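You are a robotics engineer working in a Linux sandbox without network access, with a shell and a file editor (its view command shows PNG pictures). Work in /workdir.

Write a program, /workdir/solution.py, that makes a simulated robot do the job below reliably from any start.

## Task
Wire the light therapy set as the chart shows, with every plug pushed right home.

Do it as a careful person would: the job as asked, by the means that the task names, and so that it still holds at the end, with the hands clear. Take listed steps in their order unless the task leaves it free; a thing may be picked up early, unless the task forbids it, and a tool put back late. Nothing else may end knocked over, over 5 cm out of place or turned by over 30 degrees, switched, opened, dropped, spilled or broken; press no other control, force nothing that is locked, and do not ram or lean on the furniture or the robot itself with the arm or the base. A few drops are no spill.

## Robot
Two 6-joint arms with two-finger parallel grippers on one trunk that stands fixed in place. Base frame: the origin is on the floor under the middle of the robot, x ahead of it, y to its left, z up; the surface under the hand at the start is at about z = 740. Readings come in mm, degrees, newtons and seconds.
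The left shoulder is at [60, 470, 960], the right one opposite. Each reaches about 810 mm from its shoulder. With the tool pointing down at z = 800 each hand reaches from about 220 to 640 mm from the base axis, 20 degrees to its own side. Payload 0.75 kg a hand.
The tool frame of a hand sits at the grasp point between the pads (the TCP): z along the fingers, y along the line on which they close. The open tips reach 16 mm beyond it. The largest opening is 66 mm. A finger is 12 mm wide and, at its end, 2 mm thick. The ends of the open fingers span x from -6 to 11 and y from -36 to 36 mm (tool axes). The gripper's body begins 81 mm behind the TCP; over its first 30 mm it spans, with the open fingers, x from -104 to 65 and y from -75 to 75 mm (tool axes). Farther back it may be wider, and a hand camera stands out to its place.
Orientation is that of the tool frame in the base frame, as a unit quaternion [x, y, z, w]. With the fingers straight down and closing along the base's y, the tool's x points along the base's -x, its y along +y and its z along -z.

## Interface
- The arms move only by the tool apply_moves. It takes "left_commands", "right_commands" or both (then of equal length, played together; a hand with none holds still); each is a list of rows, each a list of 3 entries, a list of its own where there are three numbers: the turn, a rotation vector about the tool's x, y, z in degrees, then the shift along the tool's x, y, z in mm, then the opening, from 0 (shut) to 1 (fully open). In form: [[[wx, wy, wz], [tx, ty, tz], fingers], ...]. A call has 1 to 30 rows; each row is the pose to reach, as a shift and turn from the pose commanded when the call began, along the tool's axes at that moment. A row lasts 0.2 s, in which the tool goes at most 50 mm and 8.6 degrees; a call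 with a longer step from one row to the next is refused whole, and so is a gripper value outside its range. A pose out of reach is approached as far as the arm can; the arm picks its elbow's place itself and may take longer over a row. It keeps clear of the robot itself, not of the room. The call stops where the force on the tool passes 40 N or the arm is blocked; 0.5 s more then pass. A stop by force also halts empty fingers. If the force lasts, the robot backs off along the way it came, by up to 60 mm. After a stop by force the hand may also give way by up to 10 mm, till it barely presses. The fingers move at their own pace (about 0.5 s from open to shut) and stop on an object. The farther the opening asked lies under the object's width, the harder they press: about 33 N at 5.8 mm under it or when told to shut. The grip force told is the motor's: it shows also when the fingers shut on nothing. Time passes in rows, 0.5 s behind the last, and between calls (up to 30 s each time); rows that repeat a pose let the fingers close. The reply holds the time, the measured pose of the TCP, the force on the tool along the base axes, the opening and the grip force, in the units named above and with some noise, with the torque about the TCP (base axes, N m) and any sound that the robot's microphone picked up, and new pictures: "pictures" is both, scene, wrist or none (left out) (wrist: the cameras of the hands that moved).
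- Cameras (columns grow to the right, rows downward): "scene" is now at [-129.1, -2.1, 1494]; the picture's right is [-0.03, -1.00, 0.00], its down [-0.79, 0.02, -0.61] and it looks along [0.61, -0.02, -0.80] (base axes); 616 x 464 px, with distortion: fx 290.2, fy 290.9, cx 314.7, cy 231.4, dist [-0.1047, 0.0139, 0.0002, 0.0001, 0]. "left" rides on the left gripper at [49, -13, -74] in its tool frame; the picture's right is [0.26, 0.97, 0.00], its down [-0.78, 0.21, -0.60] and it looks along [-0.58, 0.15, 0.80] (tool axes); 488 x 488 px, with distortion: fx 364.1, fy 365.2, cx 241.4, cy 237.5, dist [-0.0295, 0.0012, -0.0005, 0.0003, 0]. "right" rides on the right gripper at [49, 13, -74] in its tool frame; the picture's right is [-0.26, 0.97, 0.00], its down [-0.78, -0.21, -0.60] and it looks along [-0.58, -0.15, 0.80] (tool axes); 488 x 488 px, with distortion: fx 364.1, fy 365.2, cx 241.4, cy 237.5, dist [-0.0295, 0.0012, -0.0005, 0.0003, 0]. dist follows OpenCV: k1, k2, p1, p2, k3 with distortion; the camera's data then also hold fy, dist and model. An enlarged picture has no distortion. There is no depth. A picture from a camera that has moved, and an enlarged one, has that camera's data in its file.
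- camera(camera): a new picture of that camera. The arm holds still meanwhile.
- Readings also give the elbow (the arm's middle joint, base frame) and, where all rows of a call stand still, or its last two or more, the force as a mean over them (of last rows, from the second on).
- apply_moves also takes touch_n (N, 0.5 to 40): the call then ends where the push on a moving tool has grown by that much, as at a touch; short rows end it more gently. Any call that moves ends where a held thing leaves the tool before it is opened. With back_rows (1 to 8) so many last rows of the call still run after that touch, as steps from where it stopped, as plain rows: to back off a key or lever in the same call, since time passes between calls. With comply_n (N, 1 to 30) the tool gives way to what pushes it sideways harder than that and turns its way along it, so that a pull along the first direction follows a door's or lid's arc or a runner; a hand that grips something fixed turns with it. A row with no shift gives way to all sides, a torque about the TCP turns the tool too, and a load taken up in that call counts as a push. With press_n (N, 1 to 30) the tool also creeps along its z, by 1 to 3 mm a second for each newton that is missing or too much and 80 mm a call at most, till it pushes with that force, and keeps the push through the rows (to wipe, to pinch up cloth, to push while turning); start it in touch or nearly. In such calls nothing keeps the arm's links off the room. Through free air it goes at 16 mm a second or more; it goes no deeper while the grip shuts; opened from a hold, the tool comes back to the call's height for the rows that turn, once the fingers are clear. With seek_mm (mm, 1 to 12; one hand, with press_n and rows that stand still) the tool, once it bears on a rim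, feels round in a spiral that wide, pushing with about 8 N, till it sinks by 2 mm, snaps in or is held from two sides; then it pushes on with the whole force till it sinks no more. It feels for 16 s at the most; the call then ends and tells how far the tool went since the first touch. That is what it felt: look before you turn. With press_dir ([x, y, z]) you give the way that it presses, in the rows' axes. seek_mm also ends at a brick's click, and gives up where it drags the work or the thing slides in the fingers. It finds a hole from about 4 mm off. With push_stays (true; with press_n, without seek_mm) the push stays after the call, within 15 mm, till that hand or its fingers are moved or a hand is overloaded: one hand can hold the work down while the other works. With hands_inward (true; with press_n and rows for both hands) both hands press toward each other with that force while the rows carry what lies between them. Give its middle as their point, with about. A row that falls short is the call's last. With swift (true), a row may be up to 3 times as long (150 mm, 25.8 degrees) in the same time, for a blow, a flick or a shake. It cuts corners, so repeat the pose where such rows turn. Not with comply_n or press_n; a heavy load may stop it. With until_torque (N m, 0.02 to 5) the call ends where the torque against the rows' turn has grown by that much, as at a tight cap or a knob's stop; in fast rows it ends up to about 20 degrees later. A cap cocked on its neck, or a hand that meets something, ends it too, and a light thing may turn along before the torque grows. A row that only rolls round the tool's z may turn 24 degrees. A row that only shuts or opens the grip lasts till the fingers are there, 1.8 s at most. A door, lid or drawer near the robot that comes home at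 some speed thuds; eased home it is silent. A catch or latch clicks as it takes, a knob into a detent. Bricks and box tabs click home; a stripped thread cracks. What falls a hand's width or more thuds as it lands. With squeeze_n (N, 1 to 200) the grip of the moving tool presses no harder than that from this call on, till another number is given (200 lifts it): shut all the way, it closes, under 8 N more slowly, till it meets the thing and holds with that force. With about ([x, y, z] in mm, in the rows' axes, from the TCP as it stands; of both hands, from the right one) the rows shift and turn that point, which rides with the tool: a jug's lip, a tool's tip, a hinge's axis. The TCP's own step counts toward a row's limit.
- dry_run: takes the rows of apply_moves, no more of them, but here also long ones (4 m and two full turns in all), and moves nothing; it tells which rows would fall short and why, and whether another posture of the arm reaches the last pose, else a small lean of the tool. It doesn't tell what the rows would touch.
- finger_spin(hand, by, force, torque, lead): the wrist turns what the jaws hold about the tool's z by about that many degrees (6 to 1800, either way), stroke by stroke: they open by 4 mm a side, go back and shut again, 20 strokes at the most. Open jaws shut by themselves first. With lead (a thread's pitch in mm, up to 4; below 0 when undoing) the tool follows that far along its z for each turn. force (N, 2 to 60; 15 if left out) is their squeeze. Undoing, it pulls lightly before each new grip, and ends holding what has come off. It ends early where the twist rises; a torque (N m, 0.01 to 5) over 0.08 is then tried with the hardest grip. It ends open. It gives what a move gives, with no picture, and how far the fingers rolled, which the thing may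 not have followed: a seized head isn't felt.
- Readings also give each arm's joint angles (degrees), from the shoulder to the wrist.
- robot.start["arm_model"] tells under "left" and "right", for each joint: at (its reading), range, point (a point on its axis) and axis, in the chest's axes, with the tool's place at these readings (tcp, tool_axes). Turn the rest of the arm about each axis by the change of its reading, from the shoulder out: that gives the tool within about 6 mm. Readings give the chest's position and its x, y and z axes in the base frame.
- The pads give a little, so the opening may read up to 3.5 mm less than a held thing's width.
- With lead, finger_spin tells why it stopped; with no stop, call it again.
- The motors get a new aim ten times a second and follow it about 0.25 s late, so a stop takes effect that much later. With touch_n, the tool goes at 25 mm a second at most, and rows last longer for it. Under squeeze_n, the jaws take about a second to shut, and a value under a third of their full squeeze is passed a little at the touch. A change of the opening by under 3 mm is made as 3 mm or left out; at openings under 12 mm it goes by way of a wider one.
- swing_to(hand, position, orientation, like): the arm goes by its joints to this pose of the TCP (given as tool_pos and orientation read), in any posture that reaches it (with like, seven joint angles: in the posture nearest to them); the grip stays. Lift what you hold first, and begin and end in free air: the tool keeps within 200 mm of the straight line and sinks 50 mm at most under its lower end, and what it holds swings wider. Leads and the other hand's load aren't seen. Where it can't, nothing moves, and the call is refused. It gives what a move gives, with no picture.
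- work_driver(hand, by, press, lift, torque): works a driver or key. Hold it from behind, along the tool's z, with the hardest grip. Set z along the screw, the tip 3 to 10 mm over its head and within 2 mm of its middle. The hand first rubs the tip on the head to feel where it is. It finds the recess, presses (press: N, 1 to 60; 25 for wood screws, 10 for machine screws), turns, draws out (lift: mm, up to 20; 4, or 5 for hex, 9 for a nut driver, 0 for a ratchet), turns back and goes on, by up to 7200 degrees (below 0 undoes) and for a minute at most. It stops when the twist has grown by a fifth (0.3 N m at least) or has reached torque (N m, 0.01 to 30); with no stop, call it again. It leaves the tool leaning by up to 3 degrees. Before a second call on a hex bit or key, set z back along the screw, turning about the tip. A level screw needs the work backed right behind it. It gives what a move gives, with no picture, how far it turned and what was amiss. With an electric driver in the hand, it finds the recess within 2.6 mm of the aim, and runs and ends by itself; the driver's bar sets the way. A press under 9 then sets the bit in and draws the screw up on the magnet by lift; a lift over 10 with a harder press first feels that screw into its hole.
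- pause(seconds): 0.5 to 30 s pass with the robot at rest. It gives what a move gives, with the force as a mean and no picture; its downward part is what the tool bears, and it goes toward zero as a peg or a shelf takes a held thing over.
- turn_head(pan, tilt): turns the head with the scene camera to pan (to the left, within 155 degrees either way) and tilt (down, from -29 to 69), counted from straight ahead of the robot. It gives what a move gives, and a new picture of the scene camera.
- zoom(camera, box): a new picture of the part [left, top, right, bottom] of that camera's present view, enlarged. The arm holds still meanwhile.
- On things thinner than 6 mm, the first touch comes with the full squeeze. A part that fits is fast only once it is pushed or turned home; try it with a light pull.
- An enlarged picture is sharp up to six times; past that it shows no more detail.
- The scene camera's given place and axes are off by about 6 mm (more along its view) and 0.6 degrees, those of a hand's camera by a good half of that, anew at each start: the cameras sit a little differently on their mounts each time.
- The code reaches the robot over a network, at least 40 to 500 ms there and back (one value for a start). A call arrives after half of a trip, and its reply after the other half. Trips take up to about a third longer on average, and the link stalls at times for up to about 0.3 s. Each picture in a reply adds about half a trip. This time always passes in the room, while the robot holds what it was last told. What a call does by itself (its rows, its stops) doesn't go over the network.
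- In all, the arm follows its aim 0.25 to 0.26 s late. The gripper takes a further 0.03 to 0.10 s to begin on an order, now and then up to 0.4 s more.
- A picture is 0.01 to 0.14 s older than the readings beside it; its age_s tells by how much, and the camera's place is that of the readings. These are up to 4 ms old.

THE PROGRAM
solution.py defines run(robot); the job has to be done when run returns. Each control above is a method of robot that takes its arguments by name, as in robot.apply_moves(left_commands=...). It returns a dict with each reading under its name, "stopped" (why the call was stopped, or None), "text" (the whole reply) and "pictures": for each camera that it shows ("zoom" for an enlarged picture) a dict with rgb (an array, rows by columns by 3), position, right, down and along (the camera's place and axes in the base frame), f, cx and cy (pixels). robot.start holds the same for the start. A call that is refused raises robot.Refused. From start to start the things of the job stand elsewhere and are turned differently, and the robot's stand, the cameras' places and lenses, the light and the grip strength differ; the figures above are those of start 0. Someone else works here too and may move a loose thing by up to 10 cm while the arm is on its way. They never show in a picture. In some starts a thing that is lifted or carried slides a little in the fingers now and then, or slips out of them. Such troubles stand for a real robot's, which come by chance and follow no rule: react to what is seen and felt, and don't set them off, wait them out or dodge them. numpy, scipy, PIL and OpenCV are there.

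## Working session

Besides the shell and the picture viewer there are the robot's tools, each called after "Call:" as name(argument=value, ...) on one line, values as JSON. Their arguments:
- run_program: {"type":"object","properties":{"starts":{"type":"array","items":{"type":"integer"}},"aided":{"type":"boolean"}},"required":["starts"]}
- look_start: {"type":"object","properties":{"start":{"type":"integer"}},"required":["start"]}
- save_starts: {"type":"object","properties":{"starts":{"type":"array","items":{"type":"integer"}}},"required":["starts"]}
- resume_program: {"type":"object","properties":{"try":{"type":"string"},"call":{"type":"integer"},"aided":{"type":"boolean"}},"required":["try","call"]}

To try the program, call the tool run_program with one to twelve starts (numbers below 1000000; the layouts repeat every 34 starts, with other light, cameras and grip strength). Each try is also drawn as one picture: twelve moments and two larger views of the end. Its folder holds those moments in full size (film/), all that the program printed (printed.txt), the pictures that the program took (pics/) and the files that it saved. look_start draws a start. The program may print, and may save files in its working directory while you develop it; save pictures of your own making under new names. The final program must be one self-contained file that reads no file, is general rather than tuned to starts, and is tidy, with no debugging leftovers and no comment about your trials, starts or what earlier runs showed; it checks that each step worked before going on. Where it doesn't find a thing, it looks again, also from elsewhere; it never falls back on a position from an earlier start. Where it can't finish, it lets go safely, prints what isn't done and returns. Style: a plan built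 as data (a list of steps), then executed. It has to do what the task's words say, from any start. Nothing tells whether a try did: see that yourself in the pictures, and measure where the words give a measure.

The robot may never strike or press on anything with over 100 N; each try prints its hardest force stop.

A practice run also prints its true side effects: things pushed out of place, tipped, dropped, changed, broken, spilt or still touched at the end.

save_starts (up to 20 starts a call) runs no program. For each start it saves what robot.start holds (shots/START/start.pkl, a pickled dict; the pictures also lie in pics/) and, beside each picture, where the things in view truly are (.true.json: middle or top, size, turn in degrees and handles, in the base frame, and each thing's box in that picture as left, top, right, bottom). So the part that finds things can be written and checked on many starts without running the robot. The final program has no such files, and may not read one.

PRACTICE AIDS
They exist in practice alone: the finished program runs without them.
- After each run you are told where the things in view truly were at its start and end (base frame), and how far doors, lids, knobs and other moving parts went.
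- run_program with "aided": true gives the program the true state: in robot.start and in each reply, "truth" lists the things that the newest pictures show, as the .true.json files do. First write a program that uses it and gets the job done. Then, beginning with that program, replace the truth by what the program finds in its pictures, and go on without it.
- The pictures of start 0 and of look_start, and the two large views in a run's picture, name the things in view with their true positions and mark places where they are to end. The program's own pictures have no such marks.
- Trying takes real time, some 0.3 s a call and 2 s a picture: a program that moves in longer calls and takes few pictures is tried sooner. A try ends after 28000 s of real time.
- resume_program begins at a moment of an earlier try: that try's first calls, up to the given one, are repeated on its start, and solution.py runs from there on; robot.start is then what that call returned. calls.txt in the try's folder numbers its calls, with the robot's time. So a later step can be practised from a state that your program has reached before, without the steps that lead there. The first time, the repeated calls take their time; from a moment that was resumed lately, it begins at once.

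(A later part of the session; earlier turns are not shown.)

```bash
cd /workdir && cat src/a_geom.py src/b_arm.py src/c_view.py src/d_fit.py
```

```text
import contextlib
import itertools
import math
from collections import namedtuple

import cv2
import numpy as np
from scipy.optimize import least_squares
from scipy.spatial.transform import Rotation

# ---------------------------------------------------------------- geometry

UP = np.array([0.0, 0.0, 1.0])


def unit(v):
    v = np.asarray(v, float)
    return v / (np.linalg.norm(v, axis=-1, keepdims=True) + 1e-12)


def norm(v):
    return float(np.linalg.norm(v))


def turn(degrees):
    """Rotation matrix of a rotation vector."""
    return cv2.Rodrigues(np.radians(np.asarray(degrees, float)))[0]


def turn_of(matrix):
    return np.degrees(Rotation.from_matrix(matrix).as_rotvec())


def wrap(degrees):
    return (degrees + 180.0) % 360.0 - 180.0


def heading(v):
    return math.degrees(math.atan2(v[1], v[0]))


class Pose:
    """A rigid frame: rotation R and origin p."""

    def __init__(self, R=None, p=(0, 0, 0)):
        self.R = np.eye(3) if R is None else np.asarray(R, float)
        self.p = np.asarray(p, float)

    @staticmethod
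    def level(p, yaw):
        return Pose(turn([0, 0, yaw]), p)

    @staticmethod
    def small(x):
        """The frame with shift x[:3] and rotation vector x[3:]."""
        return Pose(turn(x[3:]), x[:3])

    def __mul__(self, other):
        return Pose(self.R @ other.R, self.R @ other.p + self.p)

    def __call__(self, points):
        return np.asarray(points, float) @ self.R.T + self.p

    def inverse(self):
        return Pose(self.R.T, -self.R.T @ self.p)

    def vector(self):
        return np.r_[self.p, turn_of(self.R)]

    def moved(self, shift):
        """Shifted along the base axes."""
        return Pose(self.R, self.p + shift)

    def ahead(self, x, y=0.0, z=0.0):
        """Shifted along its own axes."""
        return Pose(self.R, self([x, y, z]))

    def turned(self, degrees):
        """Turned about its own z."""
        return Pose(self.R @ turn([0, 0, degrees]), self.p)

    def toward(self, other, part):
        return Pose(self.R @ turn(turn_of(self.R.T @ other.R) * part), self.p + (other.p - self.p) * part)

    @property
    def yaw(self):
        return heading(self.R[:, 0])


def steps_between(start, goal, shift, degrees):
    return max(1, math.ceil(norm(goal.p - start.p) / shift), math.ceil(norm(turn_of(start.R.T @ goal.R)) / degrees))


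def rolled(pose, degrees):
    return pose * Pose(turn([degrees, 0, 0]))


def upright(pose, up=UP):
    """The same pose, rolled about its x so that its z is as near `up` as can be."""
    y = unit(np.cross(up, pose.R[:, 0]))
    return Pose(np.c_[pose.R[:, 0], y, np.cross(pose.R[:, 0], y)], pose.p)


def hand_frame(pitch, roll=0.0):
    """Tool axes in a frame whose x is the way a plug points: fingers down, swung forward by
    pitch and rolled about the plug, with the camera behind."""
    return Pose(turn([roll, 0, 0]) @ turn([0, -pitch, 0]) @ np.diag([-1.0, 1.0, -1.0]))


# ---------------------------------------------------------------- arms

SIDE = {"left": 1, "right": -1}
UPPER_ARM, FOREARM, HAND = np.array([60.0, 0.0, 300.0]), 300.0, 200.0
FULL_OPENING, FULL_SQUEEZE = 66.0, 200
JOINT_STIFFNESS = np.array([1.3, 4.6, 4.0, 0.7, 0.9, 0.4])  # N m a degree
JOINT_SAG = np.array([0, 2.9, 1.8, 6.0, 2.0, 0])  # degrees for each metre of the hand's lever
JOINT_FRICTION = np.array([0.3, 0, 0.45, 0.17, 0.17, 0.3])  # degrees by which a moving joint trails its aim
LOAD_FRICTION = np.array([0, 1.5, 0, 0, 0, 0])  # the same, for each metre of the hand's lever
FINGER = np.array([(-6, 0, 16), (6, 0, 16), (-6, 2, 16), (6, 2, 16),
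                   (-23, 6, -55), (23, 6, -55), (-6, 20, -55), (22, 30, -55)], float)
PALM = np.array([(x, y, z) for x in np.linspace(-104, 65, 8) for y in np.linspace(-75, 75, 7) for z in (-81, -111)]
                + [(68, y, -62) for y in (-35, 35)])


def fingers(opening):
    """The corners of the finger on the tool's +y side, and of the other."""
    return [(FINGER + [0, opening / 2, 0]) * [1, side, 1] for side in (1, -1)]


def shoulder(side):
    return np.array([60.0, 470.0 * side, 960.0])


def forward(side, q):
    R = turn([0, 0, -side * q[0]]) @ turn([0, q[1], 0])
    p = shoulder(side) + R @ UPPER_ARM
    R = R @ turn([0, q[2], 0])
    p = p + R[:, 2] * FOREARM
    R = R @ turn([0, 0, -side * q[3]]) @ turn([0, q[4], 0])
    return Pose(R @ turn([0, 0, -side * q[5]]), p + R[:, 2] * HAND)


def inverse(side, pose):
    """Joint angles for a tool pose, with the elbow up and the wrist bent down."""
    w = pose.p - pose.R[:, 2] * HAND - shoulder(side)
    upper, crank = norm(UPPER_ARM), math.atan2(UPPER_ARM[0], UPPER_ARM[2])
    bend = math.acos(np.clip((w @ w - upper ** 2 - FOREARM ** 2) / (2 * upper * FOREARM), -1, 1))
    lean = math.atan2(math.hypot(w[0], w[1]), w[2])
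    lean -= math.atan2(FOREARM * math.sin(bend), upper + FOREARM * math.cos(bend))
    arm = np.array([-side * heading(w), math.degrees(lean - crank), math.degrees(bend + crank)])
    M = (turn([0, 0, heading(w)]) @ turn([0, arm[1] + arm[2], 0])).T @ pose.R
    wrist = np.array([-side * heading(M[:, 2]), math.degrees(math.acos(np.clip(M[2, 2], -1, 1))),
                      -side * heading([-M[2, 0], M[2, 1]])])
    return np.r_[arm, wrist]


class Setback(Exception):
    """A step went wrong; it may be tried again."""


class Link:
    """The robot, with its latest readings and what it has heard."""

    def __init__(self, robot):
        self.robot, self.last, self.snaps = robot, robot.start, 0

    def call(self, name, **arguments):
        try:
            reply = getattr(self.robot, name)(**arguments)
        except self.robot.Refused as refusal:
            raise Setback(f"{name} was refused: {refusal}") from refusal
        record(name, arguments, reply)
        if "left_tool_pos" in reply:
            self.last = reply
        self.snaps += sum("snap" in line for line in reply["text"].splitlines() if line.startswith("heard"))
        return reply


class Arm:
    """One arm: its calibrated kinematics, and moves that allow for its soft joints and their friction."""

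    def __init__(self, link, name):
        self.link, self.name, self.side = link, name, SIDE[name]
        self.offsets, self.mount = np.zeros(6), np.zeros(6)
        self.bias, self.friction = np.zeros(6), JOINT_FRICTION.copy()
        self.aim, self.aim_known, self.opening = self.joints(), False, FULL_OPENING
        self.wide = View(link.last["pictures"][name])
        self.lens = self.reading().inverse() * self.wide.camera

    def value(self, key):
        return self.link.last[f"{self.name}_{key}"]

    def reading(self):
        return Pose(Rotation.from_quat(self.value("orientation")).as_matrix(), self.value("tool_pos"))

    def joints(self):
        return inverse(self.side, self.reading())

    def pose(self):
        """Where the tool truly is."""
        return forward(self.side, self.joints() + self.offsets)

    def solve(self, pose):
        """The joint readings at which the tool truly has this pose."""
        return inverse(self.side, pose) - self.offsets

    def strain(self, pose):
        """How awkward a pose is: 0 for an easy one, infinite where the arm can't work in it."""
        q = self.solve(pose)
        room = np.array([67 - q[1], q[2] - 22, 150 - abs(q[3]), q[4] - 11, 122 - q[4], 170 - abs(q[5])])
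        return math.inf if room.min() < 0 else float(np.sum((np.maximum(18 - room, 0) / 9) ** 2))

    def look(self, points=None, least=150):
        """A picture from the hand's camera, enlarged round some points if they are given."""
        if points is None:
            picture = self.link.call("camera", camera=self.name)["pictures"][self.name]
        else:
            self.wide.camera = self.pose() * Pose.small(self.mount) * self.lens
            picture = self.link.call("zoom", camera=self.name, box=self.wide.box_round(points, least))["pictures"]["zoom"]
        return self.view(picture)

    def view(self, picture):
        view = View(picture)
        view.joints = inverse(self.side, view.camera * self.lens.inverse())
        view.tool = forward(self.side, view.joints + self.offsets)
        view.camera = view.tool * Pose.small(self.mount) * self.lens
        return view

    def hide_fingers(self, view, both=True):
        """Mark what the fingers cover; the one on the camera's side always counts."""
        near, far = fingers(self.value("width") + (1.5 if self.opening == 0 else 0))[::-self.side]
        for finger in (near, far) if both else (near,):
            view.hide(view.tool(finger))
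        return view

    def send(self, aims, **options):
        """Play joint aims as rows, with rows put in between where a step is too long."""
        poses, rows = [forward(self.side, self.aim)], []
        for q in aims:
            start, goal = poses[-1], forward(self.side, q)
            count = steps_between(start, goal, 45, 8)
            poses += [start.toward(goal, k / count) for k in range(1, count + 1)]
        for first in range(0, len(poses) - 1, 30):
            steps = [(poses[first].inverse() * pose).vector() for pose in poses[first + 1:first + 31]]
            rows = [[step[3:].tolist(), step[:3].tolist(), self.opening / FULL_OPENING] for step in steps]
            stopped = self.link.call("apply_moves", **{f"{self.name}_commands": rows}, **options)["stopped"]
            if stopped:
                self.aim, self.aim_known = self.joints(), False
                raise Setback(f"the {self.name} arm was stopped: {stopped}")
        self.aim = aims[-1]

    def levers(self, q, point):
        """How far (m) a point that rides with the tool moves for a radian of each joint."""
        local = forward(self.side, q + self.offsets).inverse()(point)
        shifts = [forward(self.side, q + self.offsets + d)(local) - point for d in np.eye(6) * 0.01]
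        return np.array(shifts) / 1000 / math.radians(0.01)

    def follow(self, poses, push=None, learn=True):
        """Go through the poses, each joint's aim leading it by its sag and friction. Push is a force
        and the point at which it is to act. In free air, what is left of the miss corrects the leads."""
        q, aims, way = self.joints(), [], np.zeros(6)
        for pose in poses:
            goal, lever = self.solve(pose), self.levers(self.solve(pose), pose([0, 0, -100]))[:, 2]
            way = np.clip(way + (goal - q) / 0.08, -1, 1)
            aims.append(goal + JOINT_SAG * lever + self.bias + way * (self.friction + LOAD_FRICTION * abs(lever)))
            if push is not None:
                aims[-1] += self.levers(goal, push[1]) @ push[0] / JOINT_STIFFNESS
            q = goal
        self.send(aims + aims[-1:])
        trace("      leads", _N[0], self.name, int(learn and push is None), *q, *way, *lever, *(self.aim - self.joints()), *self.bias, *self.friction)
        if learn and push is None:
            miss = np.clip(q - self.joints(), -0.6, 0.6)
            self.bias += 0.25 * miss
            self.friction += 0.15 * miss * way

    def swing(self, pose):
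        """Go by the joints to a pose, after which the aim is known exactly."""
        aim = self.solve(pose)
        reading = forward(self.side, aim)
        self.link.call("swing_to", hand=self.name, position=reading.p.tolist(), like=list(self.value("joint angles")),
                       orientation=Rotation.from_matrix(reading.R).as_quat().tolist())
        self.aim, self.aim_known = aim, True

    def line(self, goal, step):
        """Poses along the straight line to a goal; the hand turns as evenly moving joints turn it."""
        start, q, end = self.pose(), self.joints(), self.solve(goal)
        count = max(steps_between(start, goal, step, 6), math.ceil(abs(end - q).max() / 8))
        return [Pose(forward(self.side, q + (end - q) * part + self.offsets).R, start.p + (goal.p - start.p) * part)
                for part in np.arange(1, count + 1) / count]

    def go(self, goal, step=30.0, **options):
        self.follow(self.line(goal, step), **options)

    def grip(self, opening, squeeze=FULL_SQUEEZE):
        self.opening = opening
        self.send([self.aim] * (3 if squeeze == FULL_SQUEEZE else 10), squeeze_n=squeeze)

# ---------------------------------------------------------------- pictures and edge models

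class View:
    """A picture with its camera."""

    def __init__(self, picture):
        self.image = picture["rgb"].astype(np.float32)
        u, _, vt = np.linalg.svd(np.array([picture["right"], picture["down"], picture["along"]], float).T)
        self.camera = Pose(u @ vt, picture["position"])
        self.f = np.array([picture["f"], picture.get("fy", picture["f"])])
        self.centre = np.array([picture["cx"], picture["cy"]])
        self.dist = np.array(picture.get("dist", np.zeros(5)), float)
        self.size = np.array(self.image.shape[1::-1])
        self.hidden = np.zeros(self.image.shape[:2], np.uint8)

    def project(self, points):
        local = (np.asarray(points, float) - self.camera.p) @ self.camera.R
        x = local[..., :2] / np.maximum(local[..., 2:], 1e-3)
        r2 = np.minimum((x * x).sum(-1, keepdims=True), 3.0)
        k1, k2, p1, p2 = self.dist[:4]
        x = x * (1 + k1 * r2 + k2 * r2 * r2 + 2 * (x @ [p2, p1])[..., None]) + r2 * [p2, p1]
        return x * self.f + self.centre

    def ray(self, pixels):
        pixels = np.asarray(pixels, float)
        x = ((pixels - self.centre) / self.f).reshape(-1, 1, 2)
        x = cv2.undistortPoints(x, np.eye(3), self.dist).reshape(-1, 2)
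        return unit(np.c_[x, np.ones(len(x))] @ self.camera.R.T).reshape(pixels.shape[:-1] + (3,))

    def on_level(self, pixels, z):
        ray = self.ray(pixels)
        return self.camera.p + ray * ((z - self.camera.p[2]) / np.minimum(ray[..., 2:], -1e-3))

    def scale(self):
        """Pixels to the millimetre on the table, in the middle of the picture."""
        return self.f[0] / norm(self.on_level(self.size / 2, TABLE) - self.camera.p)

    def shows(self, pixels, margin=2):
        return ((pixels > margin) & (pixels < self.size - 1 - margin)).all(-1)

    def hide(self, points, margin=2):
        """Mark what a convex body covers."""
        hull = cv2.convexHull(np.clip(self.project(points), -1e4, 1e4).astype(np.int32))
        cv2.fillConvexPoly(self.hidden, hull, 1)
        cv2.polylines(self.hidden, [hull], True, 1, 2 * margin + 1)

    def open_at(self, pixels):
        u, v = np.moveaxis(np.clip(np.round(pixels), 0, self.size - 1).astype(int), -1, 0)
        return self.shows(pixels) & (self.hidden[v, u] == 0)

    def box_round(self, points, least):
        """A box of the picture's own shape, at least so many pixels wide, that holds these points."""
        pixels = self.project(points)
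        low, high = pixels.min(0), pixels.max(0)
        half = self.size / 2 * min(1.0, max(least / self.size[0], *((high - low) / self.size)))
        middle = np.clip((low + high) / 2, half, self.size - half)
        return np.round(np.r_[middle - half, middle + half]).astype(int).tolist()

    def sample(self, pixels, image=None):
        pixels = pixels.astype(np.float32)
        return cv2.remap(self.image if image is None else image, pixels[..., 0], pixels[..., 1],
                         cv2.INTER_LINEAR, borderMode=cv2.BORDER_REPLICATE)

    def level_grid(self, middle, extent, z, cell):
        """Points of a level, round a middle and so far as the picture covers them, with their pixels."""
        corners = self.on_level(self.size * [(0, 0), (0, 1), (1, 0), (1, 1)], z)[:, :2]
        low = np.maximum(np.subtract(middle[:2], extent), corners.min(0))
        high = np.maximum(np.minimum(np.add(middle[:2], extent), corners.max(0)), low + cell)
        x, y = np.meshgrid(*(np.arange(a, b, cell) for a, b in zip(low, high)), indexing="ij")
        points = np.dstack([x, y, np.full(x.shape, z)])
        return points, self.project(points)


# A model is a list of (points, colour): a convex shape, and the way the colour
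# changes from inside its outline to outside (all zeros: it may change any way).

def ring(x, radius, sides=32):
    angle = np.arange(sides) * 2 * np.pi / sides
    return np.c_[np.full(sides, float(x)), radius * np.cos(angle), radius * np.sin(angle)]


def lathe(profile, sides):
    return np.vstack([ring(x, radius, sides) for x, radius in profile])


def plate(half_width, low, high):
    """An upright rectangle from the point low = (x, z) to high."""
    return np.array([[x, y, z] for x, z in (low, high) for y in (-half_width, half_width)], float)


def casing(depth, width, height, feet=3.0, radius=4.5):
    """A box with rounded edges, from the foot of its front face's middle."""
    ways = unit([w for w in np.ndindex(3, 3, 3) if any(w)])
    core = np.array([depth, width, height - feet]) / 2 - radius
    corners = [(core + ways * radius) * (np.array(s) * 2 - 1) for s in np.ndindex(2, 2, 2)]
    return np.vstack(corners) + [depth / 2, 0, (height + feet) / 2]


def outline(view, model, pose, spacing=3.0, solid=False):
    """Points along the model's outlines: in its own frame, in the picture, and the outward
    direction and colour change at each. The shapes of a solid hide each other's outlines."""
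    parts, hulls = [], []
    for points, colour in model:
        pixels = np.clip(view.project(pose(points)), -1e4, 1e4)
        order = cv2.convexHull(pixels.astype(np.float32), returnPoints=False)[:, 0]
        order = np.append(order, order[0])
        length = np.r_[0, np.cumsum(np.linalg.norm(np.diff(pixels[order], axis=0), axis=1) + 1e-6)]
        count = int(np.clip(length[-1] / spacing, 8, 300))
        at = (np.arange(count) + 0.5) * length[-1] / count
        here = np.array([np.interp(at, length, points[order, k]) for k in range(3)]).T
        along = unit(np.diff(points[order], axis=0))[np.searchsorted(length, at) - 1]
        seen = view.project(pose(here))
        tangent = unit(view.project(pose(here + 0.1 * along)) - seen)
        parts.append(np.c_[here, seen, tangent[:, 1], -tangent[:, 0], np.tile(unit(colour), (count, 1)),
                           np.full(count, len(parts))])
        hulls.append(pixels[order].astype(np.float32))
    rows = np.vstack(parts)
    if solid:
        rows = rows[[all(k == row[10] or cv2.pointPolygonTest(hull, tuple(row[3:5]), True) < -2
                         for k, hull in enumerate(hulls)) for row in rows]]
    return rows[:, :3], rows[:, 3:5], rows[:, 5:7], rows[:, 7:10], rows[:, 10].astype(int)


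def nearest_edges(view, pixels, outward, colours, reach):
    """How far out the picture's edge lies from each outline point, and how clear it is (0 to 1)."""
    steps = np.arange(-reach - 2, reach + 2.1, 0.5)
    strip = view.sample(pixels[:, None] + steps[None, :, None] * outward[:, None])
    strip = cv2.GaussianBlur(strip, (0, 1), 1.5)
    change = strip[:, 2:] - strip[:, :-2]
    change = np.where(colours.any(1)[:, None], (change * colours[:, None]).sum(2), np.linalg.norm(change, axis=2))
    steps, rows = steps[1:-1], np.arange(len(pixels))
    best = (change * np.exp(-0.5 * (steps / reach) ** 2))[:, 1:-1].argmax(1) + 1
    before, peak, after = (change[rows, best + k] for k in (-1, 0, 1))
    offset = steps[best] + 0.5 * np.clip(0.5 * (before - after) / np.minimum(before - 2 * peak + after, -1e-6), -1, 1)
    return offset, np.clip((peak - 3) / 8, 0, 1) * view.open_at(pixels)


class Match:
    """A model fitted to a picture's edges. Sigma is how far each of the pose's six values may stray."""

    def __init__(self, view, model, pose, sigma, reaches=(10, 6, 4, 3, 2, 2), solid=False, prior=None):
        prior, stiffness = prior or pose, np.diag(1 / np.square(sigma))
        for reach in reaches:
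            points, pixels, outward, colours, self.shape = outline(view, model, pose, solid=solid)
            offset, clear = nearest_edges(view, pixels, outward, colours, reach)
            slopes = np.array([((view.project((pose * Pose.small(d))(points)) - pixels) * outward).sum(1) / 0.01
                               for d in np.eye(6) * 0.01]).T
            strayed, step = (prior.inverse() * pose).vector(), np.zeros(6)
            for width in np.geomspace(reach * 1.5, max(0.8, reach / 4), 6):
                weight = 0.2 * clear / (1 + ((offset - slopes @ step) / width) ** 2) ** 2
                self.firmness = slopes.T @ (slopes * weight[:, None])
                step = np.linalg.solve(self.firmness + stiffness, slopes.T @ (weight * offset) - stiffness @ strayed)
            pose = pose * Pose.small(step)
        self.pose, self.pixels, self.miss = pose, pixels, offset - slopes @ step
        self.agree, self.open = clear * np.exp(-0.5 * (self.miss / 0.8) ** 2), view.open_at(pixels)

    def share(self, shape=None):
        """The part of the outline, or of one shape's, that the picture bears out. What is
        hidden doesn't count, so long as a third is in view."""
        chosen = np.ones(len(self.shape), bool) if shape is None else self.shape == shape
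        return float(self.agree[chosen].sum()) / max(self.open[chosen].sum(), chosen.sum() / 3, 1)

    def support(self):
        """The part of the whole outline, hidden or not, that the picture bears out."""
        return float(self.agree.mean())


def slide(view, model, pose, reach, solid=False):
    """The pose swung round the camera, by up to `reach` pixels, to where the outline fits best."""
    _, pixels, outward, colours, _ = outline(view, model, pose, solid=solid)
    image = cv2.GaussianBlur(view.image, (0, 0), 2.0)
    slopes = np.dstack([cv2.Sobel(image, -1, 1, 0), cv2.Sobel(image, -1, 0, 1)]) / 8
    slopes *= (view.hidden[..., None] == 0) / (np.linalg.norm(slopes, axis=2, keepdims=True) + 5)
    slopes = np.pad(slopes, ((2 * reach,) * 2, (2 * reach,) * 2, (0, 0)))
    score = np.zeros((2 * reach + 1,) * 2, np.float32)
    near = view.shows(pixels, 1 - reach)
    if not near.any():
        return pose
    for (u, v), way, colour in zip(np.round(pixels[near]).astype(int), outward[near], colours[near]):
        window = slopes[v + reach:v + 3 * reach + 1, u + reach:u + 3 * reach + 1]
        score += np.maximum(window @ np.outer(way, colour).ravel().astype(np.float32), 0) ** 2
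    row, column = np.unravel_index(score.argmax(), score.shape)
    middle = pixels[near].mean(0)
    swing = turn(np.degrees(np.cross(view.ray(middle), view.ray(middle + [column - reach, row - reach]))))
    return Pose(swing @ pose.R, swing @ (pose.p - view.camera.p) + view.camera.p)
```

```bash
cd /workdir && cat src/e_things.py src/f_bench.py src/g_plan.py src/h_cal.py
```

```text
# ---------------------------------------------------------------- the things on the table

TABLE, BOARD_TOP = 740.0, 749.0
SOCKET_HEIGHT, DISC_RADIUS, PLUG_RADIUS, CORD_RADIUS = 30.0, 10.6, 7.5, 2.0
PIN_LENGTH = {"black": 10.0, "blue": 30.0, "yellow": 14.0, "red": 30.0}
HOLE_RADIUS = {"black": 3.15, "blue": 3.6, "yellow": 2.15, "red": 3.6}
ON_TABLE = (15, 15, 0.01, 0.01, 0.01, 10)  # how far a device may lie from a first guess
LIGHTER, DARKER, EITHER = (1, 1, 1), (-1, -1, -1), (0, 0, 0)
TO_WHITE = {"black": LIGHTER, "blue": (1, 0.6, 0), "yellow": (0, 0, 1), "red": (0, 1, 1), "purple": (1, 1.3, 0.4)}
TO_PLAIN = {"black": LIGHTER, "blue": (1, 0, -1), "yellow": (0, -1, 1), "red": (-1, 1, 0)}


def tint(image, colour):
    """How surely (0 to 1) each pixel has this colour."""
    r, g, b = np.moveaxis(image, -1, 0)
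    ramps = {
        "red": lambda: [((r - np.maximum(g, b)) / (r + 20), 0.28, 0.45)],
        "blue": lambda: [((b - r) / (b + 20), 0.2, 0.4)],
        "yellow": lambda: [((np.minimum(r, g) - b) / (r + 20), 0.27, 0.4)],
        "purple": lambda: [((np.minimum(r + 10, b - 15) - g) / (b + 20), 0.05, 0.12)],
        "wooden": lambda: [(r / (b + 1), 1.12, 1.18)],
        "dark": lambda: [((r + g + b) / 3 + 3 * np.maximum(g - b - 4, 0), 135, 100)],
        "black": lambda: [(image.max(-1) + 1.5 * abs(r - b), 175, 130), ((2 * g + 50) / (r + b + 50), 1.11, 1.06)],
    }[colour]()
    return np.prod([np.clip((x - no) / (yes - no), 0, 1) for x, no, yes in ramps], axis=0, dtype=np.float32)


def plug_model(colour):
    """Body and sleeve of a plug; its frame is at the body's front, with x along the pin."""
    return [(lathe([(0, 6.5), (-1, PLUG_RADIUS), (-27, PLUG_RADIUS), (-28, 6.7)], 16), TO_PLAIN[colour]),
            (lathe([(-28, 4.5), (-38, 3.0)], 24), TO_PLAIN[colour])]


def socket_model(colour):
    """The printed disc, the hole, and the bright rim round it."""
    return [(ring(0, DISC_RADIUS), TO_WHITE[colour]), (ring(0, HOLE_RADIUS[colour]), LIGHTER),
            (ring(0, HOLE_RADIUS[colour] + 0.8), np.negative(TO_WHITE[colour]))]


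class Device:
    """A box with sockets; its frame is at the foot of its front face's middle, with x into it.
    The beacon is a colour and a point by which it is first picked out. It keeps the colours of
    the plugs whose pins have entered it and of those that are home, and how far pushes have slid it."""

    def __init__(self, name, size, sockets, marks, beacon, shade=DARKER, board=None):
        self.name, self.size, self.sockets, self.beacon = name, size, sockets, beacon
        self.blocks = [(0, size[0], 0, size[1] / 2, size[2])] + ([board] if board else [])
        self.model = [(casing(*size), shade)] + marks
        for colour in sockets:
            self.model += [(points + self.place(colour), change) for points, change in socket_model(colour)]
        self.pose, self.best_fit, self.entered, self.home, self.slid = None, 0.0, set(), set(), 0.0

    def place(self, colour):
        return np.array([0, self.sockets[colour], SOCKET_HEIGHT])

    def socket(self, colour):
        return self.pose.ahead(*self.place(colour))

    def solids(self):
        """Blocks (front, back, middle, half width, top) that hold the device and the plugs that are home in it."""
        return self.blocks + [(-38, 0, self.sockets[colour], PLUG_RADIUS, SOCKET_HEIGHT + PLUG_RADIUS) for colour in self.home]

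    def clearance(self, points):
        x, y, z = self.pose.inverse()(points).T
        return np.min([np.max([front - x, x - back, abs(y - middle) - half, z - top], axis=0)
                       for front, back, middle, half, top in self.solids()], axis=0)

    def hide_in(self, view):
        """Mark what the device and its plugs cover."""
        for front, back, _, half, top in self.blocks:
            view.hide(self.pose([(x, y, z) for x in (front, back) for y in (-half, half) for z in (0, top)]))
        for colour in self.home:
            view.hide(self.socket(colour)(lathe([(0, PLUG_RADIUS + 1), (-28, PLUG_RADIUS + 1), (-38, 4)], 12)))


def light_panel(colour):
    diodes = plate(49, (39.5, 65.5), (57.5, 139))
    return Device(f"{colour} panel", (85, 110, 60), {colour: 0}, [(diodes, TO_WHITE[colour])],
                  (colour, diodes.mean(0)), board=(38, 70, 0, 55, 146))


def therapy_set():
    band, display = plate(104.3, (0, 60.2), (0, 79.3)), plate(29.7, (0, 57.8), (0, 77.7))
    devices = [Device("controller", (120, 220, 85), {"black": 78, "blue": 26, "yellow": -26, "red": -78},
                      [(band, TO_WHITE["purple"])], ("purple", band.mean(0))),
               light_panel("blue"), light_panel("red"),
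               Device("timer", (85, 90, 85), {"yellow": 0}, [(display, LIGHTER)], ("yellow", [0, 0, SOCKET_HEIGHT])),
               Device("power pack", (100, 90, 62), {"black": 0}, [], ("dark", [45, 0, 40]), shade=LIGHTER)]
    return {device.name: device for device in devices}


def on_table(points):
    x, y = points[..., 0], points[..., 1]
    return (x > 225) & (x < 760) & (abs(y) < 640)


def find_device(views, device, others):
    """The best fit of a device round the patches of its beacon's colour, or None."""
    colour, point = device.beacon
    found = []
    for view in views:
        mask = cv2.morphologyEx((tint(view.image, colour) > 0.5).astype(np.uint8), cv2.MORPH_CLOSE, np.ones((3, 3)))
        size = max(round(view.scale() * (21 if colour == "dark" else 6.5)), 2)
        mask = cv2.morphologyEx(mask, cv2.MORPH_OPEN, np.ones((size, size)))
        _, _, stats, middles = cv2.connectedComponentsWithStats(mask)
        places = [view.on_level(middles[k + 1], TABLE + point[2]) for k in np.argsort(-stats[1:, cv2.CC_STAT_AREA])]
        places = [p for p in places if on_table(p) and all(other.clearance([p])[0] > 10 for other in others)]
        for place in places[:5]:
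            for yaw in range(-48, 49, 16):
                pose = slide(view, device.model, Pose.level(place, yaw).ahead(*np.negative(point)), 16)
                found.append((Match(view, device.model, settle_on_table(view, pose), ON_TABLE, (8, 5, 3)), view))
    matches = [Match(view, device.model, match.pose, ON_TABLE, (3, 2, 2)) for match, view in
               sorted(found, key=lambda pair: -pair[0].support())[:4]]
    return max(matches, key=Match.support, default=None)


def track_device(views, device):
    """The best fit of a device near where it last stood."""
    guess = Pose.level([*device.pose.p[:2], TABLE], device.pose.yaw)
    return max((Match(view, device.model, settle_on_table(view, slide(view, device.model, guess, 16)), ON_TABLE, (6, 4, 2, 2))
                for view in views), key=Match.support)


def settle_on_table(view, pose):
    """The level pose on the table that looks the same from this camera."""
    return Pose.level(view.on_level(view.project(pose.p), TABLE), pose.yaw)


# Zones (from x, to x, from |y|, to |y|, weight) in which a lead's colour counts for or against a find.
PLUG_PATTERN = [(-13, 13, 0, 6, 0.75), (-28, -16, 0, 2.2, 0.25), (-13, 13, 10.5, 15, -0.7), (18, 25, 0, 7, -0.3),
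                (-28, -20, 6, 11, -0.2)]
CORD_PATTERN = [(-9, 9, 0, 1.6, 1.0), (-9, 9, 4.5, 14, -2.0)]


def spot(view, colour, pattern, middle, extent, z, cell):
    """The level poses at which a pattern fits the patches of one colour, with their scores, best first."""
    points, pixels = view.level_grid(middle, extent, z, cell)
    chart = tint(view.sample(pixels, cv2.GaussianBlur(view.image, (0, 0), 0.7)), colour) * view.open_at(pixels)
    steps = np.arange(-round(30 / cell), round(30 / cell) + 1) * cell
    window, yaws, scores = np.dstack(np.meshgrid(steps, steps, indexing="ij")), np.arange(0, 360, 10), []
    for yaw in yaws:
        x, y = np.moveaxis(window @ turn([0, 0, yaw])[:2, :2], -1, 0)
        zones = [((x > back) & (x < front) & (abs(y) >= near) & (abs(y) < far), weight)
                 for back, front, near, far, weight in pattern]
        scores.append(cv2.filter2D(chart, -1, sum(zone * weight / zone.sum() for zone, weight in zones).astype(np.float32)))
    best, way, found = np.max(scores, axis=0) * on_table(points), np.argmax(scores, axis=0), []
    while best.max() > 0.5 and len(found) < 40:
        i, j = np.unravel_index(best.argmax(), best.shape)
        found.append((float(best[i, j]), Pose.level(points[i, j], yaws[way[i, j]])))
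        cv2.circle(best, (int(j), int(i)), int(14 / cell), 0, -1)
    return found


def spot_plugs(view, colour, middle, extent, cell):
    found = spot(view, colour, PLUG_PATTERN, middle, extent, BOARD_TOP + PLUG_RADIUS, cell)
    return [(score, pose.ahead(14)) for score, pose in found[:6]]


def match_plug(view, colour, pose, sigma, reach):
    """Fit a plug near a pose, trying its facets in several positions."""
    model = plug_model(colour)
    start = slide(view, model, pose, reach, solid=True)
    rough = Match(view, model, start, sigma, (14, 10, 6, 4), solid=True, prior=pose)
    return max((Match(view, model, rolled(rough.pose, roll), sigma, (4, 3, 2, 2), solid=True, prior=rolled(pose, roll))
                for roll in (-7.5, 0, 7.5)), key=lambda match: match.share(0))


def share_of(colour, view, points):
    """How much of a patch of points has this colour."""
    return float(tint(view.sample(view.project(points)[None]), colour).mean())


class Bench:
    """The devices on the table, and the latest pictures of it."""

    def __init__(self):
        self.devices, self.views = therapy_set(), []

    def room(self, points):
        """How near these points come to a device or to a plug that is home."""
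        return min((device.clearance(points).min() for device in self.devices.values() if device.pose), default=math.inf)

    def masked(self, view):
        for device in self.devices.values():
            device.hide_in(view)
        return view

    def locate(self, views):
        """Bring the devices' places up to date; gives the names of those that aren't seen."""
        placed = []
        for device in self.devices.values():
            matches = [track_device(views, device)] if device.pose else []
            if not matches or matches[0].share() < 0.8 * device.best_fit:
                matches += filter(None, [find_device(views, device, placed)])
            match = max(matches, key=Match.support, default=None)
            trace("survey", device.name, len(matches), match and (match.pose.p, round(match.pose.yaw, 1), round(match.share(), 2)))
            if match and match.share() > 0.38:
                device.pose, device.best_fit = match.pose, max(match.share(), 0.9 * device.best_fit)
                placed.append(device)
        return [name for name, device in self.devices.items() if device not in placed]

    def loose_plugs(self, colour):
        """The plugs of one colour that the pictures show lying about, with their scores, surest first."""
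        found = []
        for view in self.views:
            for score, pose in spot_plugs(view, colour, (470, 0), (250, 620), 1.5):
                if self.room([pose.ahead(-14, 0, -5).p]) > -5:
                    match = Match(view, plug_model(colour), pose, (3, 3, 0.1, 0.1, 0.1, 8), (3, 2, 2), solid=True)
                    found.append((score + 0.3 * match.share(0), match.pose))
        plugs = []
        for score, pose in sorted(found, key=lambda pair: -pair[0]):
            if score > 0.75 and all(norm(pose([-14, 0, 0]) - other([-14, 0, 0])) > 13 for _, other in plugs):
                trace("  candidate", colour, score, pose.p, pose.yaw)
                plugs.append((score, pose))
        return [(score, pose) for score, pose in plugs[:2] if score > plugs[0][0] - 0.2]

    def free_spots(self, colour):
        """Places and headings at which a plug can be laid on flat, bare ground, with their clutter."""
        grid = np.dstack([*np.meshgrid(np.arange(230, 560, 2.0), np.arange(-400, 400, 2.0), indexing="ij"),
                          np.full((165, 400), BOARD_TOP)])
        image = np.zeros(grid.shape, np.float32)
        for view in reversed(self.views):
            pixels = view.project(grid)
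            image[view.open_at(pixels)] = view.sample(pixels)[view.open_at(pixels)]
        clutter = np.max([tint(image, "dark" if shade == "black" else shade) * (0.5 if shade == colour else 1)
                          for shade in PIN_LENGTH], axis=0)
        wood = tint(image, "wooden")
        patch = np.array([(x, y, 0) for x in range(-44, int(PIN_LENGTH[colour]) + 8, 2) for y in range(-20, 21, 2)])
        for x, y, yaw in itertools.product(range(300, 500, 15), range(-240, 241, 20), range(-90, 91, 30)):
            points = Pose.level([x, y, BOARD_TOP], yaw)(patch)
            i, j = np.clip(np.round((points[:, :2] - grid[0, 0, :2]) / 2).astype(int), 0, [164, 399]).T
            on_board = wood[i, j].mean()
            cost = 60 * clutter[i, j].mean() + 15 * min(on_board, 1 - on_board)
            if cost < 6 and self.room(points[::7]) > 15:
                yield cost, Pose.level([x, y, (BOARD_TOP if on_board > 0.5 else TABLE) + PLUG_RADIUS], yaw)


def cord_spots(view, colour, middle, extent, cell):
    """Poses at which a cord of this colour lies by itself, with how unsure it is what it lies on."""
    for _, rough in spot(view, colour, CORD_PATTERN, middle, extent, BOARD_TOP, cell):
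        on_board = share_of("wooden", view, rough([(x, y, 0) for x in (-8, 0, 8) for y in (-13, -8, 8, 13)]))
        level = (BOARD_TOP if on_board > 0.5 else TABLE) + CORD_RADIUS
        yield min(on_board, 1 - on_board), Pose(rough.R, view.on_level(view.project(rough.p), level))


# ---------------------------------------------------------------- choosing grips

GRIP_BACK = 17.0  # from the front of a plug's body to where the fingers hold it
PICK_OPENING = 21.0
PITCHES, ROLLS = range(5, 51, 5), range(-32, 33, 8)
TWIST = 16.0  # how far a plug is rolled to either side while it is pushed
CORD_REACH = 390.0

Way = namedtuple("Way", "effort arm pitch roll")


def tips_under(pitch, depth):
    """The tool at a pitch, with the lowest edge of its fingertips so deep under the origin."""
    tilt = math.radians(pitch)
    return hand_frame(pitch).ahead(0, 0, -16 - (6 * abs(math.sin(tilt)) - depth) / math.cos(tilt))


def plug_grip(pitch):
    """The tool in the frame of a lying plug, with the fingertips just clear of what it lies on."""
    return tips_under(pitch, PLUG_RADIUS - 0.7).moved([-GRIP_BACK, 0, 0])


def cord_grip(pitch):
    """The tool in the frame of a lying cord, with the fingertips brushing what it lies on."""
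    return tips_under(pitch, CORD_RADIUS + 0.8)


def facing(point, yaw, pitch, roll, distance):
    """The tool pose that has a point in the middle of its camera's picture."""
    return (Pose.level(point, yaw) * hand_frame(pitch, roll)).ahead(*(np.array([0.62, 0, -0.78]) * distance - [49, 0, -74]))


class Planner:
    """Weighs poses of the hands for the arms' reach and for the room round them."""

    def __init__(self, arms, bench):
        self.arms, self.bench = arms, bench

    def clearance(self, tool, opening):
        """The hand's distance from the nearest device, or its body's from the board."""
        points = tool(np.vstack([PALM, *fingers(opening), *[(f[:4] + f[4:]) / 2 for f in fingers(opening)]]))
        return min(self.bench.room(points), points[:len(PALM), 2].min() - BOARD_TOP)

    def effort(self, arm, tools, opening=PICK_OPENING):
        """How awkward the worst of these poses is; infinite if one of them can't be taken."""
        strain = max(arm.strain(tool) for tool in tools)
        if strain == math.inf:
            return strain
        room = min(self.clearance(tool, opening) for tool in tools)
        return math.inf if room < 3 else strain + (max(10 - room, 0) / 4) ** 2

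    def pick_effort(self, arm, tool):
        return self.effort(arm, [tool, tool.ahead(0, 0, -60), tool.moved([0, 0, 50])])

    def insert_effort(self, arm, socket, colour, grip, roll):
        home = rolled(socket, roll)
        tools = [home.ahead(-PIN_LENGTH[colour] - 45) * grip, (home * grip).ahead(0, 0, -45)]
        tools += [rolled(home.ahead(3), twist) * grip for twist in (-0.7 * TWIST, 0.7 * TWIST)]
        return self.effort(arm, tools) + (roll / 25) ** 2

    def vantage(self, arms, point, yaw, pitches, distance):
        """The arm and pose from which a hand's camera most easily faces a point."""
        stances = [(arm, facing(point, yaw - swing * arm.side, pitch, 0, distance))
                   for pitch in pitches for swing in (0, 15, -15, 30, 45) for arm in arms]
        efforts = [max(self.effort(arm, [tool], FULL_OPENING), 1) for arm, tool in stances]
        if min(efforts) == math.inf:
            raise Setback("no hand's camera can be brought to face the place")
        return stances[int(np.argmin(efforts))]

    def ways_in(self, socket, colour):
        """The ways of holding a plug with which it can be put into a socket, easiest first."""
        ways = []
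        for arm, pitch in itertools.product(self.arms, PITCHES):
            effort, roll = min((self.insert_effort(arm, socket, colour, plug_grip(pitch), roll), roll) for roll in ROLLS)
            if effort < math.inf:
                ways.append(Way(effort + ((pitch - 22) / 15) ** 2, arm, pitch, roll))
        return sorted(ways, key=lambda way: way.effort)

    def best_way(self, plug, ways):
        """The easiest of these ways once taking up the plug is counted in."""
        return min((way._replace(effort=way.effort + self.pick_effort(way.arm, plug * plug_grip(way.pitch))) for way in ways),
                   key=lambda way: way.effort)

    def ferry(self, colour, plugs, ways):
        """The arm, plug, pitch and spot for laying a plug where one of the ways can take it, or None."""
        takes = [(self.pick_effort(arm, plug * plug_grip(pitch)) + ((pitch - 20) / 30) ** 2, arm, plug, pitch)
                 for arm in self.arms for plug in plugs for pitch in range(-30, 51, 10)]
        takes = sorted((take for take in takes if take[0] < math.inf), key=lambda take: take[0])[:8]
        if not takes:
            return None
        anchors = [device.socket(colour).p for device in self.bench.devices.values() if colour in device.entered]
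        least, best = math.inf, None
        for cost, place in sorted(self.bench.free_spots(colour), key=lambda pair: pair[0]):
            if cost + ways[0].effort > least or any(norm(place.p - anchor) > CORD_REACH for anchor in anchors):
                continue
            cost += max(self.best_way(place.turned(yaw), ways[:3]).effort for yaw in (-20, 20))
            for effort, arm, plug, pitch in takes:
                total = cost + effort + norm(place.p - plug.p) / 100 + abs(wrap(place.yaw - plug.yaw)) / 60
                if total < least and (total := total + self.pick_effort(arm, place * plug_grip(pitch))) < least:
                    least, best = total, (arm, plug, pitch, place)
        return best

    def haul(self, colour, plug, socket):
        """The arm, cord pose, pitch and shift for drawing a lead into the open: by the cord behind
        a plug that can't be taken or, failing that, by the cord nearest to the table's edge."""
        holds = []
        for view in self.bench.views:
            for doubt, cord in cord_spots(view, colour, (400, 0), (155, 500), 1.5):
                holds.append((10 * doubt + 12 + abs(cord.p[0] - 265) / 10, cord, np.array([max(490 - cord.p[0], 60), 0, 0])))
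                if plug:
                    x, y, _ = plug.inverse()(cord.p)
                    askew = abs(math.sin(math.radians(cord.yaw - plug.yaw)))
                    end = plug([-60, 0, 0]) + [0, np.clip(socket.p[1] - plug.p[1], -40, 40), 0]
                    shift = np.array([np.clip(end[0], 310, 420), end[1], plug.p[2]]) - plug.p
                    holds.append((10 * doubt + abs(x + 70) / 25 + abs(y) / 10 + 3 * askew, cord, shift))
        options = []
        for cost, cord, shift in sorted(holds, key=lambda hold: hold[0])[:12]:
            for arm, yaw, pitch, part in itertools.product(self.arms, (0, 180), (0, 20, -20), (1, 0.75, 0.5)):
                tool = cord.turned(yaw) * cord_grip(pitch)
                effort = self.pick_effort(arm, tool) + self.effort(arm, [tool.moved(shift * part + 30 * UP)])
                options.append((cost + effort + abs(pitch) / 20 + 8 * (1 - part), arm, cord.turned(yaw), pitch, shift * part))
        cost, *best = min(options, key=lambda option: option[0], default=(math.inf,))
        if cost == math.inf:
            raise Setback(f"neither a {colour} plug nor its cord can be got hold of")
        return best


# ---------------------------------------------------------------- calibration

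# Yaw, pitch, roll and distance of the left hand's camera; the right one's are their mirror images.
CONTROLLER_STANCES = [(0, 10, 0, 300), (-50, 20, 0, 270), (-25, 38, 0, 230), (0, 28, -22, 210), (0, 28, 22, 210),
                      (-15, 15, 0, 190), (15, 25, 15, 220)]
OUTER_STANCES = [(0, 0, 0, 250), (-30, 12, 0, 190), (20, 5, 20, 190)]


class Calibration:
    """Finds the offsets of an arm's joints and of its camera, from views of devices that stand still."""

    def __init__(self, arm, devices):
        self.arm, self.devices, self.sights, self.hands = arm, devices, [], []
        self.rough = self.places = [device.pose for device in devices]
        arm.offsets, arm.mount = np.zeros(6), np.zeros(6)

    def add(self, index):
        """Take a picture of one of the devices and, if it is made out, fit the offsets anew."""
        view, model = self.arm.look(), self.devices[index].model
        hand = Match(view, [(finger, LIGHTER) for finger in fingers(FULL_OPENING)], view.tool,
                     (3, 3, 3, 0.4, 0.4, 0.4), (16, 10, 5, 3, 2))
        self.arm.hide_fingers(view)
        start = slide(view, model, self.places[index], 70 if len(self.sights) < 2 else 40)
        match = Match(view, model, start, (15, 15, 15, 5, 5, 5), (14, 10, 6, 4, 3, 2, 2))
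        trace("cal", self.devices[index].name, round(match.share(), 2), (self.places[index].inverse() * match.pose).vector(), round(hand.share(), 2))
        if match.share() > 0.45:
            spread = np.linalg.inv(match.firmness + 1e-3 * np.eye(6)) + np.diag(np.square([0.5] * 3 + [0.2] * 3))
            weight = np.linalg.cholesky(np.linalg.inv(spread)).T
            self.sights.append((index, view.joints, view.camera.inverse() * match.pose, weight))
            self.hands.append((self.arm.lens * view.camera.inverse() * hand.pose).p)
            self.fit()

    def moved(self, x):
        return [place * Pose.level([dx, dy, 0], yaw) for place, (dx, dy, yaw) in zip(self.rough, x[12:].reshape(-1, 3))]

    def misses(self, x):
        arm, mount, places = self.arm, Pose.small(x[6:12]), self.moved(x)
        seen = [weight @ (places[index].inverse() * forward(arm.side, q + x[:6]) * mount * arm.lens * sight).vector()
                for index, q, sight, weight in self.sights]
        likely = [3] * 9 + [0.4] * 3 + [8, 8, 2] * len(places)
        return np.r_[np.ravel(seen), mount(np.median(self.hands, axis=0)) / 0.8, x / likely]

    def fit(self):
        start = np.r_[self.arm.offsets, self.arm.mount, np.zeros(3 * len(self.devices))]
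        fit = least_squares(self.misses, start, loss="soft_l1", f_scale=2)
        self.arm.offsets, self.arm.mount, self.places = fit.x[:6], fit.x[6:12], self.moved(fit.x)
        trace("   ", fit.x, round(fit.cost, 1))
```

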